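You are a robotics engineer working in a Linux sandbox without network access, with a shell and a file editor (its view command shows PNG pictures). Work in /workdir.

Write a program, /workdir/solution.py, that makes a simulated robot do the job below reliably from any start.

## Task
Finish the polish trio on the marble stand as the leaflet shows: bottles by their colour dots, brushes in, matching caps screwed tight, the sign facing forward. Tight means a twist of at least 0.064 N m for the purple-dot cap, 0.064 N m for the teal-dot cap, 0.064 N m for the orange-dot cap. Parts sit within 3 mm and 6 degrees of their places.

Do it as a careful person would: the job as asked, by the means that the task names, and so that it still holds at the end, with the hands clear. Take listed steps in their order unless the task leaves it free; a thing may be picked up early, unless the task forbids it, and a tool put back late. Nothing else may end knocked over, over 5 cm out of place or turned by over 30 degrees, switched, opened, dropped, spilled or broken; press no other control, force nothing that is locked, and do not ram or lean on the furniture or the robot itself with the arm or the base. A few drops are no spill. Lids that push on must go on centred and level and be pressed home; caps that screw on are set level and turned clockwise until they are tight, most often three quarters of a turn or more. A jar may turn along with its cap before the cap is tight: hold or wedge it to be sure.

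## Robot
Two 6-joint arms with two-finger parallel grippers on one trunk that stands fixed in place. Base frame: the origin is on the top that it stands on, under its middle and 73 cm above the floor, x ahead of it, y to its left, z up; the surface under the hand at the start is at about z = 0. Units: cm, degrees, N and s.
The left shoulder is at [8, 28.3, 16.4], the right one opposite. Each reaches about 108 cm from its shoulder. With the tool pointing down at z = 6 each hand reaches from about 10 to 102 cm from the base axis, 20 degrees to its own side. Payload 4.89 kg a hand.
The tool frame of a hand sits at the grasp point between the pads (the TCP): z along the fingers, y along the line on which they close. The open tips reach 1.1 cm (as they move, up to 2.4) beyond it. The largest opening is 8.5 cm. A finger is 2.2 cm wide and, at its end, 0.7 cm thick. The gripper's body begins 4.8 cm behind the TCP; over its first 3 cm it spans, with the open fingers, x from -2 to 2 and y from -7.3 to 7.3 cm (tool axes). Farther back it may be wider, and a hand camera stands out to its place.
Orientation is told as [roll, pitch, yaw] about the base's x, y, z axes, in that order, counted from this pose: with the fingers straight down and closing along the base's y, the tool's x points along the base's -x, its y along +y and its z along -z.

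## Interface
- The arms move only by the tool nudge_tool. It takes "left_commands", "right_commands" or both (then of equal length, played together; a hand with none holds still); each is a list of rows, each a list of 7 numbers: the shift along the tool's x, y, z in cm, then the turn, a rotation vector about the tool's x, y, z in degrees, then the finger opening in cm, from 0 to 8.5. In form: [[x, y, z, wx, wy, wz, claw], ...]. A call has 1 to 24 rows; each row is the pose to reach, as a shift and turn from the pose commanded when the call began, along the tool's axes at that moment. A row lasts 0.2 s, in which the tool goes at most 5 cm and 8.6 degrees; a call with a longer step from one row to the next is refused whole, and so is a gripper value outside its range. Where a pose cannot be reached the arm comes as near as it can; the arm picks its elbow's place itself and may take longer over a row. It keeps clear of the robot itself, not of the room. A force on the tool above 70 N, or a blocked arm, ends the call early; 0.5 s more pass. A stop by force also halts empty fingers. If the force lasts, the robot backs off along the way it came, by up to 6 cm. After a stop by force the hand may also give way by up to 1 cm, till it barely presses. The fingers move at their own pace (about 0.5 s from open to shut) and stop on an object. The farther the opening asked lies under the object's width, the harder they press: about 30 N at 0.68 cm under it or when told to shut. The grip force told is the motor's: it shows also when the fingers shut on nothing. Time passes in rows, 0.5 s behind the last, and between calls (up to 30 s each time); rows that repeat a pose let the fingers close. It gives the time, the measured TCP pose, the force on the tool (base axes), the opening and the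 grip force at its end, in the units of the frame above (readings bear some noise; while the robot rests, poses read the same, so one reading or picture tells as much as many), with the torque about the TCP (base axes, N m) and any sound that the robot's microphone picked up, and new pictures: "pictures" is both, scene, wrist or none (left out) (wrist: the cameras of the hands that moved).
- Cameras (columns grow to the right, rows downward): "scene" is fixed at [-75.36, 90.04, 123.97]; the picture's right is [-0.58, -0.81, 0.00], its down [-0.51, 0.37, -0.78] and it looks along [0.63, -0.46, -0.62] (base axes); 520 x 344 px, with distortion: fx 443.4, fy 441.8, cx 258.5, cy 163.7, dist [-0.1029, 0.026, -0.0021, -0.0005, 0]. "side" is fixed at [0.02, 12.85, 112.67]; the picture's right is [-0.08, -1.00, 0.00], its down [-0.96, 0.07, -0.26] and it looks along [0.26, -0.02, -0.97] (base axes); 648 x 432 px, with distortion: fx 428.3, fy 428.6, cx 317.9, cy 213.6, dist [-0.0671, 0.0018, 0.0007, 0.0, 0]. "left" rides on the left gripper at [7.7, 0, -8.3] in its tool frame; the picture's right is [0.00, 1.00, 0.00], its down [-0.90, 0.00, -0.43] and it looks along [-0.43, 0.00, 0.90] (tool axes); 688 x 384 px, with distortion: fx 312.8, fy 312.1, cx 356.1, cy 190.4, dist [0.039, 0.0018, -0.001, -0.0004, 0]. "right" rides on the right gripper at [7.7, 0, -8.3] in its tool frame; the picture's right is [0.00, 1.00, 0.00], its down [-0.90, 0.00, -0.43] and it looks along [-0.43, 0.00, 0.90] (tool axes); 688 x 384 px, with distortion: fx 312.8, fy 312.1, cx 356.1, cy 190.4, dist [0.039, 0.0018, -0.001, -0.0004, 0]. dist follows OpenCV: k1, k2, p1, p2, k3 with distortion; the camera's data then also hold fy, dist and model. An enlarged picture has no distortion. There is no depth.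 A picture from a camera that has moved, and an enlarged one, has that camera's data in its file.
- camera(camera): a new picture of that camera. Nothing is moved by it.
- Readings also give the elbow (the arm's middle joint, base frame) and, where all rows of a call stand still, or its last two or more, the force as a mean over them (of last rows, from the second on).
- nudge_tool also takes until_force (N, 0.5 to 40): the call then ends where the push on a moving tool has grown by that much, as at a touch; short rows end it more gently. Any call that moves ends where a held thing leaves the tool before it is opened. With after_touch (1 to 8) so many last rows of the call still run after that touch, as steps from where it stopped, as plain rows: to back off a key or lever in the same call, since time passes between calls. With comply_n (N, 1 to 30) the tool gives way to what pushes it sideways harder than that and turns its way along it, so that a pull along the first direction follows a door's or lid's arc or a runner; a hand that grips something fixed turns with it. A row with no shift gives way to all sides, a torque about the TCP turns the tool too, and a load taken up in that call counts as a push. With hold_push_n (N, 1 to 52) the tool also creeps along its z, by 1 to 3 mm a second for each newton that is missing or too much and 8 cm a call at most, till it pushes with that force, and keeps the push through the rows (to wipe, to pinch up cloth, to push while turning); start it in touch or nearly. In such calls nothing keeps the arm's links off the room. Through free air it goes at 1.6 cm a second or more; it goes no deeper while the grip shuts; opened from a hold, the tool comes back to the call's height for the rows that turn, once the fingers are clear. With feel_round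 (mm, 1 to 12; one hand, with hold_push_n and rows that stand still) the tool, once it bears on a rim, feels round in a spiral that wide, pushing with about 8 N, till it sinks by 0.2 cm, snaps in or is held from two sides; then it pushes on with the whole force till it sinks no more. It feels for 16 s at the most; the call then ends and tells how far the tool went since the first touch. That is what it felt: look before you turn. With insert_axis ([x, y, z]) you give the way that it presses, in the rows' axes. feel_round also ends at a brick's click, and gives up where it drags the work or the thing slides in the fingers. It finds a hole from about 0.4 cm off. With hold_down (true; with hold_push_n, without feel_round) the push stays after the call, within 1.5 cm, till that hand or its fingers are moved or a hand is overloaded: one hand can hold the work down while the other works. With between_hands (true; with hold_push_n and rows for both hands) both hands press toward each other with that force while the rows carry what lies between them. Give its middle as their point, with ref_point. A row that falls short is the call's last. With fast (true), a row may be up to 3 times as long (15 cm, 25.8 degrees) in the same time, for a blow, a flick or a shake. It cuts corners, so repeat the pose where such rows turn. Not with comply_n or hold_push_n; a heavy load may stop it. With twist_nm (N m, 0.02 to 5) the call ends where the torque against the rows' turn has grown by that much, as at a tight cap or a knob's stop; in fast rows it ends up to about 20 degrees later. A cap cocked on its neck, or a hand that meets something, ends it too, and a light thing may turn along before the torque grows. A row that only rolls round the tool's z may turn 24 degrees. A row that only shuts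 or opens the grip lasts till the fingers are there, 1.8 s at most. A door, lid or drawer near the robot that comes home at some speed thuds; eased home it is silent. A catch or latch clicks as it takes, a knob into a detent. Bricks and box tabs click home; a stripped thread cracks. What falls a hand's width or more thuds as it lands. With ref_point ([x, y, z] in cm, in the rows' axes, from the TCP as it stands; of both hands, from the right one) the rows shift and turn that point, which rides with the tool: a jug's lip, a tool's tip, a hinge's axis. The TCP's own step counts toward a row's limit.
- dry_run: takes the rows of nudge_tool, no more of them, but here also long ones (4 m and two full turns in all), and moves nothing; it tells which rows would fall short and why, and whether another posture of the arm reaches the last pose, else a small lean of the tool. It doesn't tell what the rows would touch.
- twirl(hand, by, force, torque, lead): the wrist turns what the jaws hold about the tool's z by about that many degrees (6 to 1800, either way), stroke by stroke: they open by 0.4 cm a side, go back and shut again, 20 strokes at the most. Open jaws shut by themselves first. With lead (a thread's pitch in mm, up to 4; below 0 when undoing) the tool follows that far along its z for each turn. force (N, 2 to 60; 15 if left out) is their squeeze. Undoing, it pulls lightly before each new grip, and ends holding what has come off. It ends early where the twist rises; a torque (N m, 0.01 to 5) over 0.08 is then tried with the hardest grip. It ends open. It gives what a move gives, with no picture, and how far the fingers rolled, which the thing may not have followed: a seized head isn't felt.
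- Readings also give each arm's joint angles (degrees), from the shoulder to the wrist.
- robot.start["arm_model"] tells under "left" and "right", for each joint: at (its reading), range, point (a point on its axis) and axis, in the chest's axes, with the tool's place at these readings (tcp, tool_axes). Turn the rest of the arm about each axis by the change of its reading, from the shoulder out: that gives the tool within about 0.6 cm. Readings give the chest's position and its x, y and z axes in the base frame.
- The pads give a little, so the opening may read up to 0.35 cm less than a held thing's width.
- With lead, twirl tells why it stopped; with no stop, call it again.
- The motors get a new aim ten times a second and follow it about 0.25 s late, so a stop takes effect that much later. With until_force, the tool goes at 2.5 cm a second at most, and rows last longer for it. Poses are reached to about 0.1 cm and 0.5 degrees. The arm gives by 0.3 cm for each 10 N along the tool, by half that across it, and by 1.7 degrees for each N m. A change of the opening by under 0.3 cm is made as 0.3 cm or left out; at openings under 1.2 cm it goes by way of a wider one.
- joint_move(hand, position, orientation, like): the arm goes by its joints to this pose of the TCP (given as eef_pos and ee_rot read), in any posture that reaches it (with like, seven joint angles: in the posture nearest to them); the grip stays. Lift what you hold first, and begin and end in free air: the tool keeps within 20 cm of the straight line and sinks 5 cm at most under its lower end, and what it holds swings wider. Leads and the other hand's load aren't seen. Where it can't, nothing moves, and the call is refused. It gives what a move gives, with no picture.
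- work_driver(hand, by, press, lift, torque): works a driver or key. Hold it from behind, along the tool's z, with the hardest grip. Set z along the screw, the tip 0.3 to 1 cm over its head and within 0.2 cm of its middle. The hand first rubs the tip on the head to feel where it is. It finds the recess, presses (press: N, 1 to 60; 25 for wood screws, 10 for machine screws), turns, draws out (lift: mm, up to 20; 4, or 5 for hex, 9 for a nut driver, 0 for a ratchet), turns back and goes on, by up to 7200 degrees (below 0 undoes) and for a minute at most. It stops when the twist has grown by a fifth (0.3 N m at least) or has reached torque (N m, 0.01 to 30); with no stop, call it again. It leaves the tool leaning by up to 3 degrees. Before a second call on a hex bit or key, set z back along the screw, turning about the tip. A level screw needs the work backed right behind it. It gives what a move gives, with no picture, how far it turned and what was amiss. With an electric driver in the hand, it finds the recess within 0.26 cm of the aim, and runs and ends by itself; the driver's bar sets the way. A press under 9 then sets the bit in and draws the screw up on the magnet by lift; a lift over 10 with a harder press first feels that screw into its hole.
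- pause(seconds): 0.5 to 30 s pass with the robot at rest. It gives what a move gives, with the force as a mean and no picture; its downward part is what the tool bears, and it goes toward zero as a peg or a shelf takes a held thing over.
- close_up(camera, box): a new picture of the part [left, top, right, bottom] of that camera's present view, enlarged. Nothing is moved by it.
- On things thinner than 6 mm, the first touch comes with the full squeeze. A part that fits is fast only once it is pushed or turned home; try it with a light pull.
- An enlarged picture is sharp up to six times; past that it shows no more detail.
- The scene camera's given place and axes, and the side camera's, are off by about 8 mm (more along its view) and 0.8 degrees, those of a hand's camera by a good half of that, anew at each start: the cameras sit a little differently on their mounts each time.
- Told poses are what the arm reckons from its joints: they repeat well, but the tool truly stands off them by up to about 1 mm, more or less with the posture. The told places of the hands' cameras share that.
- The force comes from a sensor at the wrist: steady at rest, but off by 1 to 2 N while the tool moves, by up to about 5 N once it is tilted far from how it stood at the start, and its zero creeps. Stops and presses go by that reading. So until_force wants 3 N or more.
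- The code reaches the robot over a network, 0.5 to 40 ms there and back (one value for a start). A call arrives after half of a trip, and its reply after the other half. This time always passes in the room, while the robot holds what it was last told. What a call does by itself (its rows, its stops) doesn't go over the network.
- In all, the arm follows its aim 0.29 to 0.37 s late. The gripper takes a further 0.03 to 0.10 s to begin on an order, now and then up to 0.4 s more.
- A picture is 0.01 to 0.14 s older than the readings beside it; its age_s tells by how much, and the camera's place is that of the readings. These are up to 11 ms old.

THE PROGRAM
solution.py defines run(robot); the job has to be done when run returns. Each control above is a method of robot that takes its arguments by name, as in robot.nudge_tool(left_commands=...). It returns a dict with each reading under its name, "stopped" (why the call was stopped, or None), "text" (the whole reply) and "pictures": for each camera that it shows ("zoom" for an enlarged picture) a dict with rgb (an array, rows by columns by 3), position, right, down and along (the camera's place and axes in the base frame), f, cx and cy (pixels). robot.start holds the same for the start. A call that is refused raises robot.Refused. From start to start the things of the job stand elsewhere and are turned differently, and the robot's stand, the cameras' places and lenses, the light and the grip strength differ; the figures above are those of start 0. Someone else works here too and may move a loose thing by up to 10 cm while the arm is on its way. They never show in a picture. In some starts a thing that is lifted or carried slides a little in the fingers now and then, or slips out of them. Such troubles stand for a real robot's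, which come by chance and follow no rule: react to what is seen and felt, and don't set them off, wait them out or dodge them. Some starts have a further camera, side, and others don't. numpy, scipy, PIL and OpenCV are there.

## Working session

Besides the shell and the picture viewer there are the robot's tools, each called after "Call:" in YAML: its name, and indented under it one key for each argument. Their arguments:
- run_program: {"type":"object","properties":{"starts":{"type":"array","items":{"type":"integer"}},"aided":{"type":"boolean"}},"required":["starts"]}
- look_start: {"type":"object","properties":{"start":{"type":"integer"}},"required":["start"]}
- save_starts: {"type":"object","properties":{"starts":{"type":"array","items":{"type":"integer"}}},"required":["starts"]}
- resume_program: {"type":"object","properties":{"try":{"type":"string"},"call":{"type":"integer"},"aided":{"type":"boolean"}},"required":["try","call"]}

Start 0 reads:
time_s: 0.0
left_eef_pos: [66.89, 37.31, 24.94]
left_ee_rot: [0.0, -0.1, 0.0]
left_force: [0.0, 0.0, 0.0]
left_wrist_torque: [0.0, 0.0, 0.0]
left_width: 8.53
left_grasp_force: 0.0
left_joint angles: [-8.3, 15.3, 0.0, 86.8, 102.2, 90.0, -8.3]
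left_elbow: [17.2, 42.89, 57.4]
right_eef_pos: [55.64, -7.38, 26.21]
right_ee_rot: [0.0, 0.0, 0.0]
right_force: [0.0, 0.0, 0.0]
right_wrist_torque: [0.0, 0.0, 0.0]
right_width: 8.53
right_grasp_force: 0.1
right_joint angles: [22.1, 14.3, 0.0, 86.3, 100.6, 90.0, 22.1]
right_elbow: [15.4, -37.38, 57.6]
chest position: [-0.01, 0.0, 16.4]
chest axes: [[1.0, 0.0, 0.0], [0.0, 1.0, 0.0], [0.0, 0.0, 1.0]]
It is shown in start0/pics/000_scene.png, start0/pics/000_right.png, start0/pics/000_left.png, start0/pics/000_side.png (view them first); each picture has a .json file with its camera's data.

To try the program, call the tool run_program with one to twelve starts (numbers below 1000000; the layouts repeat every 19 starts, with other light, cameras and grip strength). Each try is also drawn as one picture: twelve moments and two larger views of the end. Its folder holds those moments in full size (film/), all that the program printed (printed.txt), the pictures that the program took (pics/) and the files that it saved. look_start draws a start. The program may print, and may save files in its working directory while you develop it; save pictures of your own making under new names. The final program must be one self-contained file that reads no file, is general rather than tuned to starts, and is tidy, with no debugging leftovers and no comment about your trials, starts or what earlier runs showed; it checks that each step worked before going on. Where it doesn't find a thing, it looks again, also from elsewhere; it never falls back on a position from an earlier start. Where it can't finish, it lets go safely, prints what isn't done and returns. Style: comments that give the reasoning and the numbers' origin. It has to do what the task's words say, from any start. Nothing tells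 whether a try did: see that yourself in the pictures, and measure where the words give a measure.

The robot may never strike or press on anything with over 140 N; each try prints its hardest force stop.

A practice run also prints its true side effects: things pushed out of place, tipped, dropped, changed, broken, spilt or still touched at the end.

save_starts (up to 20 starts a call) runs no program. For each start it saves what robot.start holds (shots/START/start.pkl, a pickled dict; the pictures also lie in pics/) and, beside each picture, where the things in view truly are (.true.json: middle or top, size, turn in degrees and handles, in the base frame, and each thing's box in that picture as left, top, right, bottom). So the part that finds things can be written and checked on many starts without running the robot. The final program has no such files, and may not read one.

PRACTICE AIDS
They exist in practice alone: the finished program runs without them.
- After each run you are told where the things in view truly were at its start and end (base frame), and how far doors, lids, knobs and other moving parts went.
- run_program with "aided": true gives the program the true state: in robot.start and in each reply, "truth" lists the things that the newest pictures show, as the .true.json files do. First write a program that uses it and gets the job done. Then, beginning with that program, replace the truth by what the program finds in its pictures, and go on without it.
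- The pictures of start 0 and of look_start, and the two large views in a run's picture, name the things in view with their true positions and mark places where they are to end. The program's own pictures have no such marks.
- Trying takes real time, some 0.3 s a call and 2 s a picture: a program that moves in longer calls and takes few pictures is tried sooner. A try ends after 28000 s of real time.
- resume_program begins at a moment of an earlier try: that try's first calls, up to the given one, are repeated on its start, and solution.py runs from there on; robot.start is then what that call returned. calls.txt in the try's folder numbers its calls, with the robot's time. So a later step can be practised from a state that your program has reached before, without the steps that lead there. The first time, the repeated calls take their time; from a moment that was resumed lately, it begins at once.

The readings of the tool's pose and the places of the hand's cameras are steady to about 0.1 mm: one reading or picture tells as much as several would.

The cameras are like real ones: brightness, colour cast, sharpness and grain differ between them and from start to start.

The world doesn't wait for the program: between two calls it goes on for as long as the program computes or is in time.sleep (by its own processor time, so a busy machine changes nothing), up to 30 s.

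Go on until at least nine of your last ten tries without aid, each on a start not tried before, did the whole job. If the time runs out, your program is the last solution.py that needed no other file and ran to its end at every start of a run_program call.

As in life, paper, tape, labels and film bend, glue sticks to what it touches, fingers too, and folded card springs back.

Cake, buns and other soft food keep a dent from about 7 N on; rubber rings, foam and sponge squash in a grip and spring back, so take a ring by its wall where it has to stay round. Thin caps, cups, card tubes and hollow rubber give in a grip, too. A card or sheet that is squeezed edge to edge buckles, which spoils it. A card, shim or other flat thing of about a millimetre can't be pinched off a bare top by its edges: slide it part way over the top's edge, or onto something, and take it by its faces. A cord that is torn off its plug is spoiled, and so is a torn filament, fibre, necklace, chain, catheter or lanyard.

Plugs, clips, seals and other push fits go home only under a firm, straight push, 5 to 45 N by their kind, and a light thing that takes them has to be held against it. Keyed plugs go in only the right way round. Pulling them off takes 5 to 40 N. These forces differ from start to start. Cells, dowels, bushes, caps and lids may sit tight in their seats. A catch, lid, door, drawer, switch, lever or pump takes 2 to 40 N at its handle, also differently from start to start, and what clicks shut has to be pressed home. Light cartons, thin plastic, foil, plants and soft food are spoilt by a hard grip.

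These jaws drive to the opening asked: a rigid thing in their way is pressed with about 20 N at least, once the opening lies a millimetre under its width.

```bash
cd /workdir; ls -laR . | head -50; cat start0/pics/*.json | head -150; nproc; free -g; python3 -c "import cv2, numpy, scipy; print(cv2.__version__, numpy.__version__, scipy.__version__)"
```

```text
.:
total 16
drwxr-xr-x  4 agent agent 4096 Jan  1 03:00 .
drwxr-xr-x 22 root  root  4096 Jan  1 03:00 ..
drwxr-xr-x  2 agent agent 4096 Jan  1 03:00 pics
drwxr-xr-x  3 agent agent 4096 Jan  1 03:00 start0

./pics:
total 8
drwxr-xr-x 2 agent agent 4096 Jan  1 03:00 .
drwxr-xr-x 4 agent agent 4096 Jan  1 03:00 ..

./start0:
total 12
drwxr-xr-x 3 agent agent 4096 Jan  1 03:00 .
drwxr-xr-x 4 agent agent 4096 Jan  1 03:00 ..
drwxr-xr-x 2 agent agent 4096 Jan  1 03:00 pics

./start0/pics:
total 1360
drwxr-xr-x 2 agent agent   4096 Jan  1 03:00 .
drwxr-xr-x 3 agent agent   4096 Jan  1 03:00 ..
-rw-r--r-- 1 agent agent    268 Jan  1  1970 000_left.json
-rw-r--r-- 1 agent agent 283540 Jan  1  1970 000_left.png
-rw-r--r-- 1 agent agent    269 Jan  1  1970 000_right.json
-rw-r--r-- 1 agent agent 367050 Jan  1  1970 000_right.png
-rw-r--r-- 1 agent agent    277 Jan  1  1970 000_scene.json
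-rw-r--r-- 1 agent agent 304655 Jan  1  1970 000_scene.png
-rw-r--r-- 1 agent agent    268 Jan  1  1970 000_side.json
-rw-r--r-- 1 agent agent 402486 Jan  1  1970 000_side.png
{"position": [59.17, 37.3, 33.25], "right": [0.002, 1.0, 0.0008], "down": [0.9027, -0.0022, 0.4303], "along": [0.4303, -0.0002, -0.9027], "f": 312.8, "cx": 356.1, "cy": 190.4, "fy": 312.1, "dist": [0.039, 0.0018, -0.001, -0.0004, 0], "model": "radial", "age_s": 0.028}{"position": [47.92, -7.39, 34.52], "right": [0.0023, 1.0, 0.0015], "down": [0.9029, -0.0027, 0.4298], "along": [0.4298, 0.0004, -0.9029], "f": 312.8, "cx": 356.1, "cy": 190.4, "fy": 312.1, "dist": [0.039, 0.0018, -0.001, -0.0004, 0], "model": "radial", "age_s": 0.028}{"position": [-75.36, 90.04, 123.97], "right": [-0.5848, -0.8111, 0.0], "down": [-0.5063, 0.3651, -0.7813], "along": [0.6337, -0.4569, -0.6242], "f": 443.4, "cx": 258.5, "cy": 163.7, "fy": 441.8, "dist": [-0.1029, 0.026, -0.0021, -0.0005, 0], "model": "radial", "age_s": 0.042}{"position": [0.02, 12.85, 112.67], "right": [-0.0776, -0.997, 0.0], "down": [-0.963, 0.0749, -0.259], "along": [0.2582, -0.0201, -0.9659], "f": 428.3, "cx": 317.9, "cy": 213.6, "fy": 428.6, "dist": [-0.0671, 0.0018, 0.0007, 0.0, 0], "model": "radial", "age_s": 0.028}2
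               total        used        free      shared  buff/cache   available
Mem:               3           0           3           0           0           3
Swap:              0           0           0
4.12.0 2.3.5 1.16.1
```

View /workdir/start0/pics/000_scene.png

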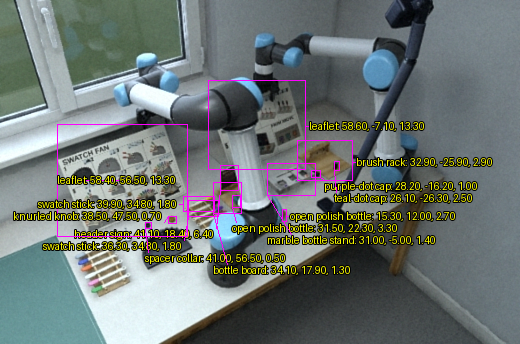

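View /workdir/start0/pics/000_right.png

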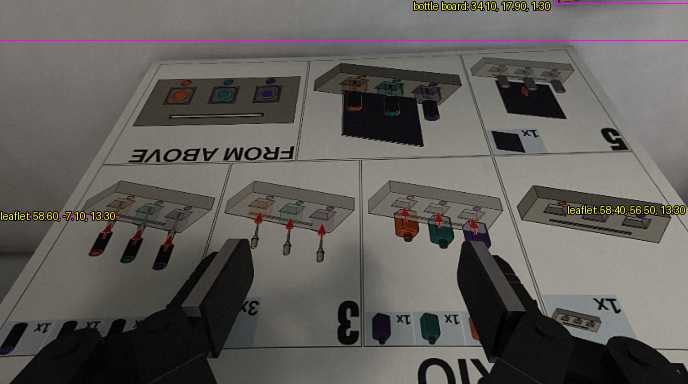

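View /workdir/start0/pics/000_left.png

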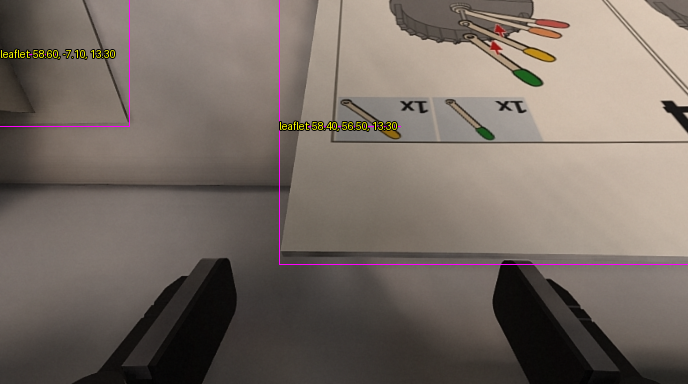

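View /workdir/start0/pics/000_side.png

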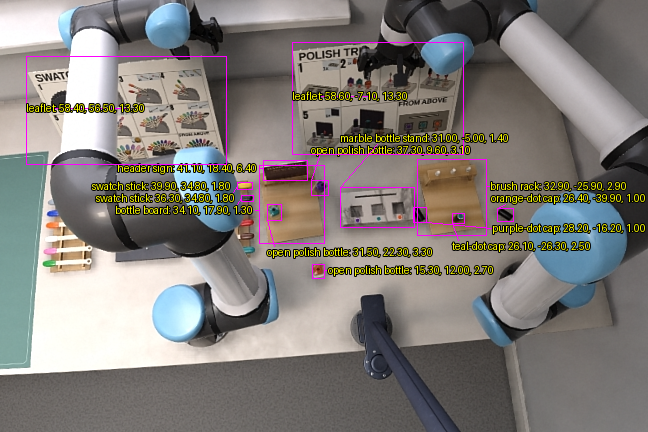

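Call:
save_starts:
  starts: [0,1,2,3,4,5,6,7,8,9,10,11,12,13,14,15,16,17,18]

```text
shots/0: start.pkl, pics/000_scene.true.json, pics/000_right.true.json, pics/000_left.true.json, pics/000_side.true.json
shots/1: start.pkl, pics/000_scene.true.json, pics/000_right.true.json, pics/000_left.true.json, pics/000_side.true.json
shots/2: start.pkl, pics/000_scene.true.json, pics/000_right.true.json, pics/000_left.true.json, pics/000_side.true.json
shots/3: start.pkl, pics/000_scene.true.json, pics/000_right.true.json, pics/000_left.true.json, pics/000_side.true.json
shots/4: start.pkl, pics/000_scene.true.json, pics/000_right.true.json, pics/000_left.true.json, pics/000_side.true.json
shots/5: start.pkl, pics/000_scene.true.json, pics/000_right.true.json, pics/000_left.true.json, pics/000_side.true.json
shots/6: start.pkl, pics/000_scene.true.json, pics/000_right.true.json, pics/000_left.true.json, pics/000_side.true.json
shots/7: start.pkl, pics/000_scene.true.json, pics/000_right.true.json, pics/000_left.true.json, pics/000_side.true.json
shots/8: start.pkl, pics/000_scene.true.json, pics/000_right.true.json, pics/000_left.true.json, pics/000_side.true.json
shots/9: start.pkl, pics/000_scene.true.json, pics/000_right.true.json, pics/000_left.true.json, pics/000_side.true.json
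shots/10: start.pkl, pics/000_scene.true.json, pics/000_right.true.json, pics/000_left.true.json, pics/000_side.true.json
shots/11: start.pkl, pics/000_scene.true.json, pics/000_right.true.json, pics/000_left.true.json, pics/000_side.true.json
shots/12: start.pkl, pics/000_scene.true.json, pics/000_right.true.json, pics/000_left.true.json, pics/000_side.true.json
shots/13: start.pkl, pics/000_scene.true.json, pics/000_right.true.json, pics/000_left.true.json, pics/000_side.true.json
shots/14: start.pkl, pics/000_scene.true.json, pics/000_right.true.json, pics/000_left.true.json, pics/000_side.true.json
shots/15: start.pkl, pics/000_scene.true.json, pics/000_right.true.json, pics/000_left.true.json, pics/000_side.true.json
shots/16: start.pkl, pics/000_scene.true.json, pics/000_right.true.json, pics/000_left.true.json, pics/000_side.true.json
shots/17: start.pkl, pics/000_scene.true.json, pics/000_right.true.json, pics/000_left.true.json, pics/000_side.true.json
shots/18: start.pkl, pics/000_scene.true.json, pics/000_right.true.json, pics/000_left.true.json, pics/000_side.true.json
```

```bash
cd /workdir; ls shots/0 shots/0/pics; cat shots/0/pics/000_side.true.json; python3 -c "
import pickle
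d=pickle.load(open('shots/0/start.pkl','rb'))
for k,v in d.items():
    if k!='pictures': print(k, ':', v)
for k,v in d['pictures'].items():
    print(k, {a:(b if a!='rgb' else b.shape) for a,b in v.items()})
"
```

```text
shots/0:
pics
start.pkl

shots/0/pics:
000_left.json
000_left.png
000_left.true.json
000_right.json
000_right.png
000_right.true.json
000_scene.json
000_scene.png
000_scene.true.json
000_side.json
000_side.png
000_side.true.json
{"time_s": 0.0, "things": [{"name": "open polish bottle", "centre": [37.3, 9.6, 3.1], "size": [2.9, 2.9, 5.3], "yaw": -32.0, "tilt": 18, "foot_top_z": [-0.1, 6.3], "box": [311, 180, 328, 195]}, {"name": "open polish bottle", "centre": [31.5, 22.3, 3.3], "size": [2.9, 2.9, 5.3], "yaw": 110.0, "tilt": 0, "foot_top_z": [0.6, 5.9], "box": [267, 204, 281, 220]}, {"name": "open polish bottle", "centre": [15.3, 12.0, 2.7], "size": [2.9, 2.9, 5.3], "yaw": -84.0, "tilt": 0, "foot_top_z": [0.0, 5.3], "box": [312, 264, 324, 278]}, {"name": "header sign", "centre": [41.1, 18.4, 6.4], "size": [11.0, 0.3, 11.5], "yaw": -85.0, "tilt": 0, "foot_top_z": [0.6, 12.1], "box": [263, 160, 307, 180]}, {"name": "purple-dot cap", "centre": [28.2, -16.2, 1.0], "size": [2.0, 2.0, 3.7], "yaw": 113.0, "tilt": 90, "foot_top_z": [-0.3, 2.2], "box": [413, 207, 426, 222]}, {"name": "teal-dot cap", "centre": [26.1, -26.3, 2.5], "size": [2.0, 2.0, 3.7], "yaw": -87.0, "tilt": 0, "foot_top_z": [0.6, 4.3], "box": [452, 213, 464, 223]}, {"name": "orange-dot cap", "centre": [26.4, -39.9, 1.0], "size": [2.0, 2.0, 3.7], "yaw": -130.0, "tilt": 90, "foot_top_z": [0.0, 2.0], "box": [497, 208, 513, 221]}, {"name": "leaflet", "centre": [58.6, -7.1, 13.3], "size": [42.0, 19.3, 26.5], "yaw": -88.0, "tilt": 0, "foot_top_z": [0.0, 26.5], "box": [292, 42, 463, 154]}, {"name": "leaflet",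 "centre": [58.4, 56.5, 13.3], "size": [42.0, 19.3, 26.5], "yaw": -90.0, "tilt": 0, "foot_top_z": [0.0, 26.5], "box": [26, 56, 226, 164]}, {"name": "marble bottle stand", "centre": [31.0, -5.0, 1.4], "size": [19.0, 8.8, 2.8], "yaw": -90.0, "tilt": 0, "foot_top_z": [0.0, 2.8], "box": [340, 187, 414, 227]}, {"name": "swatch stick", "centre": [39.9, 34.8, 1.8], "size": [13.6, 1.7, 0.5], "yaw": -89.0, "tilt": 0, "foot_top_z": [1.5, 2.0], "box": [237, 182, 252, 189]}, {"name": "brush rack", "centre": [32.9, -25.9, 2.9], "size": [15.0, 20.0, 5.8], "yaw": -87.0, "tilt": 0, "foot_top_z": [0.0, 5.8], "box": [417, 159, 486, 235]}, {"name": "swatch stick", "centre": [36.3, 34.8, 1.8], "size": [13.6, 1.7, 0.5], "yaw": -90.0, "tilt": 0, "foot_top_z": [1.5, 2.0], "box": [241, 195, 253, 201]}, {"name": "knurled knob", "centre": [38.5, 47.5, 0.7], "size": [2.6, 2.6, 1.4], "yaw": -90.0, "tilt": 0, "foot_top_z": [0.0, 1.4]}, {"name": "spacer collar", "centre": [41.0, 56.5, 0.5], "size": [2.2, 2.2, 0.9], "yaw": -90.0, "tilt": 0, "foot_top_z": [0.0, 0.9]}, {"name": "bottle board", "centre": [34.1, 17.9, 1.3], "size": [15.0, 20.0, 2.6], "yaw": -85.0, "tilt": 0, "foot_top_z": [0.0, 2.6], "box": [259, 165, 324, 243]}]}stopped : None
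text : time_s: 0.0
left_eef_pos: [66.89, 37.31, 24.94]
left_ee_rot: [0.0, -0.1, 0.0]
left_force: [0.0, 0.0, 0.0]
left_wrist_torque: [0.0, 0.0, 0.0]
left_width: 8.53
left_grasp_force: 0.0
left_joint angles: [-8.3, 15.3, 0.0, 86.8, 102.2, 90.0, -8.3]
left_elbow: [17.2, 42.89, 57.4]
right_eef_pos: [55.64, -7.38, 26.21]
right_ee_rot: [0.0, 0.0, 0.0]
right_force: [0.0, 0.0, 0.0]
right_wrist_torque: [0.0, 0.0, 0.0]
right_width: 8.53
right_grasp_force: 0.1
right_joint angles: [22.1, 14.3, 0.0, 86.3, 100.6, 90.0, 22.1]
right_elbow: [15.4, -37.38, 57.6]
chest position: [-0.01, 0.0, 16.4]
chest axes: [[1.0, 0.0, 0.0], [0.0, 1.0, 0.0], [0.0, 0.0, 1.0]]
time_s : 0.0
left_eef_pos : [66.89, 37.31, 24.94]
left_ee_rot : [0.0, -0.1, 0.0]
left_force : [0.0, 0.0, 0.0]
left_wrist_torque : [0.0, 0.0, 0.0]
left_width : 8.53
left_grasp_force : 0.0
left_joint angles : [-8.3, 15.3, 0.0, 86.8, 102.2, 90.0, -8.3]
left_elbow : [17.2, 42.89, 57.4]
right_eef_pos : [55.64, -7.38, 26.21]
right_ee_rot : [0.0, 0.0, 0.0]
right_force : [0.0, 0.0, 0.0]
right_wrist_torque : [0.0, 0.0, 0.0]
right_width : 8.53
right_grasp_force : 0.1
right_joint angles : [22.1, 14.3, 0.0, 86.3, 100.6, 90.0, 22.1]
right_elbow : [15.4, -37.38, 57.6]
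chest position : [-0.01, 0.0, 16.4]
chest axes : [[1.0, 0.0, 0.0], [0.0, 1.0, 0.0], [0.0, 0.0, 1.0]]
arm_model : {'left': {'at': [-8.29, 15.32, 0.0, 86.82, 102.22, 89.98, -8.31], 'range': [[-170.0, 170.0], [-95.0, 112.0], [0.0, 0.0], [2.0, 164.0], [-66.0, 273.0], [-170.0, 170.0], [-175.0, 175.0]], 'point': [[6.0, 42.0, 0.0], [7.99, 28.34, 0.0], [7.99, 28.34, 0.0], [17.21, 42.93, 40.99], [55.14, 48.45, 32.74], [56.97, 35.88, 32.74], [66.88, 37.32, 22.76]], 'axis': [[0.0, 0.0, -1.0], [-0.1441, 0.9896, 0.0], [0.0, 0.0, 0.0], [-0.1441, 0.9896, 0.0], [0.1441, -0.9896, 0.0], [0.9896, 0.1441, 0.0012], [-0.0013, 0.0002, 1.0]], 'slides': [False, False, False, False, False, False, False], 'tcp': [66.89, 37.32, 8.55], 'tool_axes': [[-1.0, 0.0004, -0.0013], [0.0004, 1.0, -0.0002], [0.0013, -0.0002, -1.0]]}, 'right': {'at': [22.1, 14.28, 0.0, 86.28, 100.6, 90.0, 22.14], 'range': [[-170.0, 170.0], [-95.0, 112.0], [0.0, 0.0], [2.0, 164.0], [-66.0, 273.0], [-170.0, 170.0], [-175.0, 175.0]], 'point': [[6.0, -42.0, 0.0], [0.81, -29.21, 0.0], [0.81, -29.21, 0.0], [15.45, -37.41, 41.19], [51.15, -22.91, 34.01], [46.37, -11.14, 34.01], [55.65, -7.37, 24.01]], 'axis': [[0.0, 0.0, 1.0], [-0.3763, 0.9265, 0.0], [0.0, 0.0, 0.0], [-0.3763, 0.9265, 0.0], [0.3763, -0.9265, 0.0], [-0.9265, -0.3763, -0.0008], [0.0007, 0.0003, -1.0]], 'slides': [False, False, False, False, False, False, False], 'tcp': [55.66, -7.37, 9.81], 'tool_axes': [[-1.0, 0.0007, -0.0007], [0.0007, 1.0, 0.0003], [0.0007, 0.0003, -1.0]]}}
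scene {'position': array([-75.36,  90.04, 123.97]), 'right': array([-0.5848, -0.8111,  0.    ]), 'down': array([-0.5063,  0.3651, -0.7813]), 'along': array([ 0.6337, -0.4569, -0.6242]), 'f': 443.4, 'cx': 258.5, 'cy': 163.7, 'fy': 441.8, 'dist': array([-0.1029,  0.026 , -0.0021, -0.0005,  0.    ]), 'model': 'radial', 'age_s': 0.042, 'rgb': (344, 520, 3)}
right {'position': array([47.92, -7.39, 34.52]), 'right': array([0.0023, 1.    , 0.0015]), 'down': array([ 0.9029, -0.0027,  0.4298]), 'along': array([ 4.298e-01,  4.000e-04, -9.029e-01]), 'f': 312.8, 'cx': 356.1, 'cy': 190.4, 'fy': 312.1, 'dist': array([ 0.039 ,  0.0018, -0.001 , -0.0004,  0.    ]), 'model': 'radial', 'age_s': 0.028, 'rgb': (384, 688, 3)}
left {'position': array([59.17, 37.3 , 33.25]), 'right': array([2.e-03, 1.e+00, 8.e-04]), 'down': array([ 0.9027, -0.0022,  0.4303]), 'along': array([ 4.303e-01, -2.000e-04, -9.027e-01]), 'f': 312.8, 'cx': 356.1, 'cy': 190.4, 'fy': 312.1, 'dist': array([ 0.039 ,  0.0018, -0.001 , -0.0004,  0.    ]), 'model': 'radial', 'age_s': 0.028, 'rgb': (384, 688, 3)}
side {'position': array([2.0000e-02, 1.2850e+01, 1.1267e+02]), 'right': array([-0.0776, -0.997 ,  0.    ]), 'down': array([-0.963 ,  0.0749, -0.259 ]), 'along': array([ 0.2582, -0.0201, -0.9659]), 'f': 428.3, 'cx': 317.9, 'cy': 213.6, 'fy': 428.6, 'dist': array([-0.0671,  0.0018,  0.0007,  0.    ,  0.    ]), 'model': 'radial', 'age_s': 0.028, 'rgb': (432, 648, 3)}
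```

```bash
cd /workdir; mkdir -p dev; cat > dev/summ.py <<'E'
import json,glob,pickle,sys
for s in range(19):
    d=pickle.load(open(f'shots/{s}/start.pkl','rb'))
    th={}
    for f in glob.glob(f'shots/{s}/pics/*.true.json'):
        for t in json.load(open(f))['things']:
            th[(t['name'],tuple(t['centre']))]=t
    print('==',s,list(d['pictures']),d['left_eef_pos'],d['right_eef_pos'],d['left_ee_rot'],d['right_ee_rot'])
    for k in sorted(th):
        t=th[k]
        if any(w in t['name'] for w in ['swatch','knurled','spacer']): continue
        print('  ',t['name'][:14],t['centre'],t['size'] if s==0 or t['name'] not in() else '',int(t['yaw']),t['tilt'],{a:b for a,b in t.items() if a not in('name','centre','size','yaw','tilt','foot_top_z','box')} or '')
E
python3 dev/summ.py | awk 'NR<=110'
```

```text
== 0 ['scene', 'right', 'left', 'side'] [66.89, 37.31, 24.94] [55.64, -7.38, 26.21] [0.0, -0.1, 0.0] [0.0, 0.0, 0.0]
   bottle board [34.1, 17.9, 1.3] [15.0, 20.0, 2.6] -85 0 
   brush rack [32.9, -25.9, 2.9] [15.0, 20.0, 5.8] -87 0 
   header sign [41.1, 18.4, 6.4] [11.0, 0.3, 11.5] -85 0 
   leaflet [58.4, 56.5, 13.3] [42.0, 19.3, 26.5] -90 0 
   leaflet [58.6, -7.1, 13.3] [42.0, 19.3, 26.5] -88 0 
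   marble bottle  [31.0, -5.0, 1.4] [19.0, 8.8, 2.8] -90 0 
   open polish bo [15.3, 12.0, 2.7] [2.9, 2.9, 5.3] -84 0 
   open polish bo [31.5, 22.3, 3.3] [2.9, 2.9, 5.3] 110 0 
   open polish bo [37.3, 9.6, 3.1] [2.9, 2.9, 5.3] -32 18 
   orange-dot cap [26.4, -39.9, 1.0] [2.0, 2.0, 3.7] -130 90 
   purple-dot cap [28.2, -16.2, 1.0] [2.0, 2.0, 3.7] 113 90 
   teal-dot cap [26.1, -26.3, 2.5] [2.0, 2.0, 3.7] -87 0 
== 1 ['scene', 'right', 'left', 'side'] [63.59, 40.96, 32.8] [55.21, -9.98, 25.06] [0.0, 0.0, 0.1] [0.0, 0.0, 0.0]
   bottle board [28.5, 16.3, 1.3] [15.0, 20.0, 2.6] -89 0 
   brush rack [33.5, -25.5, 2.9] [15.0, 20.0, 5.8] -90 0 
   header sign [35.5, 16.4, 6.4] [11.0, 0.3, 11.5] -89 0 
   leaflet [56.6, -0.8, 13.3] [42.0, 19.3, 26.5] -86 0 
   leaflet [58.4, 56.5, 13.3] [42.0, 19.3, 26.5] -90 0 
   marble bottle  [31.0, -5.0, 1.4] [19.0, 8.8, 2.8] -90 0 
   open polish bo [21.7, 10.6, 3.3] [2.9, 2.9, 5.3] -155 0 
   open polish bo [26.9, 23.6, 3.3] [2.9, 2.9, 5.3] -175 0 
   open polish bo [28.6, 12.3, 3.3] [2.9, 2.9, 5.3] -81 0 
   orange-dot cap [26.6, -38.3, 1.0] [2.0, 2.0, 3.7] 78 90 
   polish brush [38.5, -29.7, 4.4] [1.1, 1.1, 5.9] -90 0 
   polish brush [38.5, -25.5, 4.4] [1.1, 1.1, 5.9] -90 0 
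   purple-dot cap [35.5, -16.4, 1.3] [2.0, 2.0, 3.7] 146 80 
   teal-dot cap [19.3, -17.0, 1.0] [2.0, 2.0, 3.7] -96 90 
== 2 ['scene', 'right', 'left', 'side'] [53.82, 36.65, 28.37] [54.06, -15.1, 25.52] [0.0, 0.0, 0.0] [0.0, -0.1, 0.0]
   brush rack [35.0, -26.7, 2.9] [15.0, 20.0, 5.8] -83 0 
   header sign [41.6, 18.4, 6.4] [11.0, 0.3, 11.5] -88 0 
   leaflet [58.4, 56.5, 13.3] [42.0, 19.3, 26.5] -90 0 
   leaflet [59.3, -3.0, 13.3] [42.0, 19.3, 26.5] -88 0 
   marble bottle  [31.0, -5.0, 1.4] [19.0, 8.8, 2.8] -90 0 
   open polish bo [18.3, 13.4, 2.7] [2.9, 2.9, 5.3] 169 0 
   open polish bo [31.2, 13.9, 3.3] [2.9, 2.9, 5.3] 172 0 
   open polish bo [33.5, 22.3, 3.3] [2.9, 2.9, 5.3] -94 0 
   orange-dot cap [7.8, -22.4, 1.0] [2.0, 2.0, 3.7] -139 90 
   purple-dot cap [34.6, -16.3, 1.0] [2.0, 2.0, 3.7] 123 90 
   stick rest [31.0, 35.0, 0.8] [11.0, 21.5, 1.5] -90 0 
   teal-dot cap [28.3, -27.6, 2.5] [2.0, 2.0, 3.7] -83 0 
== 3 ['scene', 'right', 'left', 'side'] [61.36, 52.63, 26.91] [54.52, -13.21, 30.26] [-0.1, 0.0, 0.2] [0.0, 0.0, 0.0]
   brush rack [34.3, -26.5, 2.9] [15.0, 20.0, 5.8] -94 0 
   header sign [43.3, 15.8, 6.4] [11.0, 0.3, 11.5] -90 0 
   leaflet [58.4, 56.5, 13.3] [42.0, 19.3, 26.5] -90 0 
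   leaflet [58.9, -1.5, 13.3] [42.0, 19.3, 26.5] -91 0 
   marble bottle  [31.0, -5.0, 1.4] [19.0, 8.8, 2.8] -90 0 
   open polish bo [21.9, 21.4, 2.7] [2.9, 2.9, 5.3] -95 0 
   open polish bo [35.3, 19.9, 3.3] [2.9, 2.9, 5.3] -96 0 
   open polish bo [37.8, 14.5, 3.3] [2.9, 2.9, 5.3] 25 0 
   orange-dot cap [31.0, -37.7, 1.0] [2.0, 2.0, 3.7] 31 90 
   polish brush [39.0, -31.0, 4.4] [1.1, 1.1, 5.9] -94 0 
   polish brush [39.3, -26.8, 4.4] [1.1, 1.1, 5.9] -94 0 
   purple-dot cap [32.1, -21.8, 2.5] [2.0, 2.0, 3.7] -94 0 
   teal-dot cap [15.8, -23.3, 1.0] [2.0, 2.0, 3.7] 103 90 
== 4 ['scene', 'right', 'left', 'side'] [53.9, 26.53, 33.31] [52.09, -20.71, 34.68] [0.0, 0.1, 0.0] [0.1, -0.1, 0.2]
   bottle board [35.7, 17.2, 1.3] [15.0, 20.0, 2.6] -97 0 
   brush rack [35.6, -24.5, 2.9] [15.0, 20.0, 5.8] -95 0 
   header sign [42.6, 16.4, 6.4] [11.0, 0.3, 11.5] -97 0 
   leaflet [58.4, 56.5, 13.3] [42.0, 19.3, 26.5] -90 0 
   leaflet [60.2, -15.7, 13.3] [42.0, 19.3, 26.5] -84 0 
   open polish bo [9.2, 1.0, 2.7] [2.9, 2.9, 5.3] 149 0 
   open polish bo [37.1, 11.2, 3.3] [2.9, 2.9, 5.3] -168 0 
   open polish bo [38.1, 19.7, 3.3] [2.9, 2.9, 5.3] 65 0 
   orange-dot cap [23.3, -39.7, 1.0] [2.0, 2.0, 3.7] -86 90 
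   polish brush [40.6, -25.0, 4.4] [1.1, 1.1, 5.9] -95 0 
   polish brush [41.0, -20.8, 4.4] [1.1, 1.1, 5.9] -95 0 
   purple-dot cap [37.1, -19.6, 1.6] [2.0, 2.0, 3.7] 149 90 
   teal-dot cap [13.1, -24.2, 1.0] [2.0, 2.0, 3.7] 22 90 
== 5 ['scene', 'right', 'left', 'side'] [45.14, 50.16, 28.2] [47.47, -1.04, 34.23] [0.0, 0.0, 0.0] [0.0, -0.1, 0.0]
   header sign [35.1, 21.6, 6.4] [11.0, 0.3, 11.5] -82 0 
   leaflet [56.9, -10.5, 13.3] [42.0, 19.3, 26.5] -92 0 
   leaflet [58.4, 61.5, 13.3] [42.0, 19.3, 26.5] -90 0 
   open polish bo [22.2, 14.6, 3.3] [2.9, 2.9, 5.3] 159 0 
   open polish bo [23.5, 25.1, 3.3] [2.9, 2.9, 5.3] 114 0 
   open polish bo [28.7, 16.6, 3.3] [2.9, 2.9, 5.3] -74 0 
   orange-dot cap [25.4, -25.2, 1.6] [2.0, 2.0, 3.7] -180 90 
   polish brush [28.9, -24.3, 4.4] [1.1, 1.1, 5.9] -96 0 
   polish brush [29.4, -20.1, 4.4] [1.1, 1.1, 5.9] -96 0 
   polish brush [29.8, -15.9, 4.4] [1.1, 1.1, 5.9] -96 0 
   purple-dot cap [22.4, -14.8, 2.5] [2.0, 2.0, 3.7] -96 0 
   teal-dot cap [16.7, -16.6, 1.6] [2.0, 2.0, 3.7] -126 90 
== 6 ['scene', 'right', 'left', 'side'] [54.64, 59.1, 25.14] [47.37, 2.89, 28.0] [0.0, 0.0, 0.0] [0.0, 0.0, 0.1]
   bottle board [30.8, 25.4, 1.3] [15.0, 20.0, 2.6] -95 0 
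   brush rack [27.9, -18.2, 2.9] [15.0, 20.0, 5.8] -108 0 
   header sign [37.8, 24.7, 6.4] [11.0, 0.3, 11.5] -95 0 
   leaflet [53.4, 66.5, 13.3] [42.0, 19.3, 26.5] -90 0 
   leaflet [55.1, 4.9, 13.3] [42.0, 19.3, 26.5] -89 0 
   marble bottle  [26.0, 5.0, 1.4] [19.0, 8.8, 2.8] -90 0 
   open polish bo [12.2, 19.5, 2.7] [2.9, 2.9, 5.3] -31 0 
   open polish bo [28.1, 27.8, 3.3] [2.9, 2.9, 5.3] -33 0 
   open polish bo [31.5, 18.8, 3.3] [2.9, 2.9, 5.3] -137 0 
   orange-dot cap [16.2, -17.0, 1.3] [2.0, 2.0, 3.7] 138 100 
   purple-dot cap [37.3, 4.2, 1.0] [2.0, 2.0, 3.7] 5 90 
   stick rest [26.0, 45.0, 0.8] [11.0, 21.5, 1.5] -90 0 
   teal-dot cap [21.4, -16.1, 2.5] [2.0, 2.0, 3.7] -108 0 
== 7 ['scene', 'right', 'left', 'side'] [62.87, 34.55, 29.65] [55.18, -10.03, 27.61] [0.0, 0.0, 0.0] [0.0, 0.0, 0.0]
   bottle board [34.7, 15.9, 1.3] [15.0, 20.0, 2.6] -91 0 
   brush rack [33.5, -25.5, 2.9] [15.0, 20.0, 5.8] -90 0 
   header sign [41.7, 15.8, 6.4] [11.0, 0.3, 11.5] -91 0 
   leaflet [58.4, 56.5, 13.3] [42.0, 19.3, 26.5] -90 0 
   leaflet [62.5, -5.5, 13.3] [42.0, 19.3, 26.5] -89 0 
   marble bottle  [31.0, -5.0, 1.4] [19.0, 8.8, 2.8] -90 0 
   open polish bo [20.6, 12.3, 2.7] [2.9, 2.9, 5.3] 123 0 
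   open polish bo [30.2, 8.8, 3.3] [2.9, 2.9, 5.3] 153 0 
   open polish bo [33.4, 19.0, 3.3] [2.9, 2.9, 5.3] 13 0 
   orange-dot cap [37.2, -38.8, 1.0] [2.0, 2.0, 3.7] -80 90 
   purple-dot cap [29.4, -15.5, 1.0] [2.0, 2.0, 3.7] 90 90 
   teal-dot cap [24.0, -26.1, 1.6] [2.0, 2.0, 3.7] 64 90 
== 8 ['scene', 'right', 'left', 'side'] [43.84, 61.31, 25.18] [47.09, 5.5, 25.43] [-0.1, 0.0, 0.0] [0.1, -0.1, 0.0]
```

```bash
cd /workdir; cat > dev/mont.py <<'E'
import pickle,cv2,numpy as np
ims=[]
for s in range(19):
    d=pickle.load(open(f'shots/{s}/start.pkl','rb'))
    if 'side' in d['pictures']:
        im=d['pictures']['side']['rgb'][:,:,::-1].copy()
        im=cv2.resize(im,(648,432))
        cv2.putText(im,str(s),(5,25),0,1,(0,0,255),2); ims.append(im)
print(len(ims))
while len(ims)%9: ims.append(ims[0]*0)
for k in range(len(ims)//9):
    cv2.imwrite(f'dev/m{k}.png',np.vstack([np.hstack(ims[k*9+i*3:k*9+i*3+3]) for i in range(3)]))
E
python3 dev/mont.py
```

```text
19
```

```bash
cd /workdir; python3 dev/summ.py | awk 'NR>=110' | grep -v "leaflet \[5.\.4\|stick rest" | sed 's/\[2.9, 2.9, 5.3\]//; s/\[2.0, 2.0, 3.7\]//; s/\[1.1, 1.1, 5.9\]//;s/\[42.0, 19.3, 26.5\]//;s/\[15.0, 20.0, ...\]//;s/\[11.0, 0.3, 11.5\]//;s/\[19.0, 8.8, 2.8\]//'
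```

```text
== 8 ['scene', 'right', 'left', 'side'] [43.84, 61.31, 25.18] [47.09, 5.5, 25.43] [-0.1, 0.0, 0.0] [0.1, -0.1, 0.0]
   fan stand [22.5, 61.5, 3.2] [17.6, 11.6, 6.4] -90 0 
   header sign [29.3, 20.0, 6.4]  -87 0 
   marble bottle  [26.0, 0.0, 1.4]  -90 0 
   open polish bo [9.9, 25.4, 2.9]  -33 12 
   open polish bo [16.4, 30.2, 1.5]  35 90 
   open polish bo [21.8, 17.5, 3.3]  -14 0 
   orange-dot cap [20.9, -25.6, 1.6]  -8 90 
   polish brush [34.8, -24.9, 4.4]  -100 0 
   teal-dot cap [14.8, -16.1, 1.0]  -133 90 
== 9 ['scene', 'right', 'left', 'side'] [63.04, 37.64, 35.08] [55.0, -11.07, 30.87] [0.0, -0.1, 0.0] [0.0, 0.0, 0.0]
   brush rack [28.5, -25.5, 2.9]  -90 0 
   header sign [36.7, 15.3, 6.4]  -100 0 
   leaflet [54.9, -6.2, 13.3]  -91 0 
   marble bottle  [26.0, -5.0, 1.4]  -90 0 
   open polish bo [13.3, 1.3, 2.7]  -68 0 
   open polish bo [28.9, 16.3, 3.3]  -31 0 
   open polish bo [31.5, 27.4, 1.5]  -148 90 
   orange-dot cap [27.3, -37.2, 1.0]  -135 90 
   purple-dot cap [28.1, -17.3, 1.4]  67 105 
   teal-dot cap [14.7, -32.3, 1.0]  55 90 
== 10 ['scene', 'right', 'left', 'side'] [48.24, 38.6, 25.95] [59.23, -17.59, 25.54] [0.0, 0.0, 0.0] [0.0, 0.0, 0.0]
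   header sign [42.4, 17.0, 6.4]  -88 0 
   leaflet [59.7, -1.4, 13.3]  -82 0 
   open polish bo [15.6, 10.5, 2.7]  58 0 
   open polish bo [34.7, 19.9, 3.3]  71 0 
   open polish bo [35.5, 12.8, 3.3]  -80 0 
   orange-dot cap [17.2, -35.1, 1.0]  -178 90 
   polish brush [37.8, -19.7, 4.4]  -88 0 
   polish brush [38.0, -23.9, 4.4]  -88 0 
   polish brush [38.1, -28.1, 4.4]  -88 0 
   purple-dot cap [32.8, -19.2, 1.6]  -139 90 
   teal-dot cap [18.1, -21.7, 1.0]  70 90 
== 11 ['scene', 'right', 'left', 'side'] [36.67, 55.11, 34.09] [46.78, 7.97, 34.39] [0.0, 0.0, 0.0] [0.0, 0.0, 0.0]
   header sign [34.8, 28.5, 6.4]  -90 0 
   open polish bo [18.8, 3.4, 2.7]  93 0 
   open polish bo [24.5, 24.2, 3.3]  -54 0 
   open polish bo [26.8, 32.7, 3.3]  -96 0 
   orange-dot cap [13.8, -12.5, 1.0]  -35 90 
   polish brush [38.5, -19.7, 4.4]  -90 0 
   polish brush [38.5, -15.5, 4.4]  -90 0 
   polish brush [38.5, -11.3, 4.4]  -90 0 
   purple-dot cap [24.6, -8.1, 1.6]  22 90 
   teal-dot cap [18.2, -5.5, 1.0]  168 90 
== 12 ['scene', 'right', 'left', 'side'] [56.69, 44.74, 25.61] [54.66, -12.59, 34.25] [0.0, 0.0, 0.0] [0.1, 0.0, 0.0]
   header sign [40.6, 14.8, 6.4]  -103 0 
   leaflet [59.3, 4.3, 13.3]  -93 0 
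   open polish bo [26.3, 11.4, 3.3]  -43 0 
   open polish bo [33.5, 6.4, 2.5]  100 64 
   open polish bo [34.0, 23.1, 3.3]  -8 0 
   orange-dot cap [14.5, -29.1, 1.0]  24 90 
   polish brush [39.0, -28.8, 4.4]  -92 0 
   polish brush [39.1, -24.6, 4.4]  -92 0 
   polish brush [39.3, -20.4, 4.4]  -92 0 
   purple-dot cap [31.8, -19.8, 2.5]  -92 0 
   teal-dot cap [19.4, -14.6, 1.0]  -64 90 
== 13 ['scene', 'right', 'left', 'side'] [63.96, 43.28, 33.8] [54.31, -14.1, 34.58] [0.0, 0.0, 0.0] [0.0, -0.1, 0.0]
   brush rack [32.5, -24.5, 2.9]  -91 0 
   header sign [37.0, 15.7, 6.4]  -95 0 
   marble bottle  [31.0, -5.0, 1.4]  -90 0 
   open polish bo [16.7, 14.4, 1.5]  53 90 
   open polish bo [27.1, 9.5, 3.3]  105 0 
   open polish bo [29.8, 26.9, 1.5]  -26 90 
   orange-dot cap [30.2, -26.3, 1.6]  -46 90 
   polish brush [37.5, -28.8, 4.4]  -91 0 
   polish brush [37.5, -24.6, 4.4]  -91 0 
   polish brush [37.6, -20.4, 4.4]  -91 0 
   purple-dot cap [34.5, -20.6, 1.6]  169 90 
   teal-dot cap [15.1, -25.9, 1.0]  52 90 
== 14 ['scene', 'right', 'left', 'side'] [44.22, 49.98, 32.76] [56.08, -1.27, 33.19] [0.0, 0.0, 0.0] [0.0, 0.0, 0.0]
   header sign [42.2, 19.3, 6.4]  -95 0 
   leaflet [58.3, -9.3, 13.3]  -93 0 
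   open polish bo [19.4, 26.0, 2.7]  -47 0 
   open polish bo [34.7, 21.9, 3.3]  125 0 
   open polish bo [35.8, 14.7, 3.3]  99 0 
   orange-dot cap [41.9, -32.9, 1.0]  -71 90 
   polish brush [39.7, -25.1, 4.4]  -92 0 
   polish brush [39.8, -20.9, 4.4]  -92 0 
   polish brush [40.0, -16.7, 4.4]  -92 0 
   purple-dot cap [35.4, -17.9, 1.6]  -157 90 
   teal-dot cap [15.1, -13.5, 1.0]  -6 90 
== 15 ['scene', 'right', 'left', 'side'] [45.74, 47.7, 25.19] [38.58, 4.2, 32.02] [0.0, 0.0, 0.0] [0.0, 0.0, 0.0]
   header sign [42.0, 26.2, 6.4]  -97 0 
   open polish bo [4.3, 10.5, 2.7]  102 0 
   open polish bo [30.4, 26.5, 3.3]  75 0 
   open polish bo [34.6, 31.4, 3.3]  -103 0 
   orange-dot cap [24.3, -28.4, 1.0]  -169 90 
   polish brush [40.5, -10.6, 4.4]  -88 0 
   polish brush [40.7, -14.8, 4.4]  -88 0 
   polish brush [40.8, -19.0, 4.4]  -88 0 
   purple-dot cap [31.8, -8.2, 1.6]  -151 90 
   teal-dot cap [28.6, -16.5, 1.6]  -92 90 
== 16 ['scene', 'right', 'left', 'side'] [52.52, 19.78, 32.47] [50.95, -31.52, 33.78] [0.0, 0.0, 0.1] [0.0, 0.0, 0.0]
   bottle board [36.2, 9.5, 1.3]  -90 0 
   brush rack [29.8, -30.4, 2.9]  -101 0 
   header sign [43.2, 9.5, 6.4]  -90 0 
   leaflet [59.5, -6.5, 13.3]  -93 0 
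   open polish bo [6.2, -6.0, 2.7]  72 0 
   open polish bo [38.7, 1.0, 3.1]  -133 17 
   open polish bo [38.7, 13.3, 3.3]  -88 0 
   orange-dot cap [19.6, -36.1, 1.6]  128 90 
   polish brush [34.0, -35.4, 4.4]  -101 0 
   polish brush [34.7, -31.3, 4.4]  -101 0 
   polish brush [35.5, -27.2, 4.4]  -101 0 
   purple-dot cap [28.2, -25.5, 2.5]  -101 0 
   teal-dot cap [21.7, -29.1, 1.6]  -66 90 
== 17 ['scene', 'right', 'left', 'side'] [62.3, 27.24, 28.1] [52.34, -20.28, 25.65] [0.0, -0.1, 0.0] [-0.1, 0.1, 0.2]
   brush rack [24.5, -33.3, 2.9]  -118 0 
   header sign [34.8, 9.5, 6.4]  -97 0 
   leaflet [55.0, -10.9, 13.3]  -87 0 
   marble bottle  [26.0, -10.0, 1.4]  -90 0 
   open polish bo [12.4, 3.6, 1.5]  -109 90 
   open polish bo [27.4, 14.6, 3.3]  -103 0 
   open polish bo [28.6, 4.7, 3.3]  -135 0 
   orange-dot cap [13.7, -33.0, 1.6]  -80 90 
   polish brush [26.9, -39.4, 4.4]  -118 0 
   polish brush [28.9, -35.7, 4.4]  -118 0 
   purple-dot cap [30.2, -21.6, 1.0]  -149 90 
   teal-dot cap [10.5, -24.1, 1.0]  152 90 
== 18 ['scene', 'right', 'left', 'side'] [49.39, 47.03, 27.64] [55.35, -9.19, 34.19] [0.0, 0.0, 0.0] [0.0, -0.1, 0.0]
   header sign [39.6, 21.2, 6.4]  -100 0 
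   leaflet [60.3, -5.9, 13.3]  -82 0 
   open polish bo [12.3, 1.9, 2.7]  -156 0 
   open polish bo [29.4, 27.5, 3.3]  -133 0 
   open polish bo [30.3, 19.9, 3.3]  45 0 
   orange-dot cap [27.9, -28.1, 1.6]  109 90 
   polish brush [39.1, -18.4, 4.4]  -88 0 
   polish brush [39.3, -22.6, 4.4]  -88 0 
   polish brush [39.4, -26.8, 4.4]  -88 0 
   purple-dot cap [36.1, -10.9, 1.0]  -104 90 
   teal-dot cap [19.8, -18.5, 1.0]  -67 90 
```

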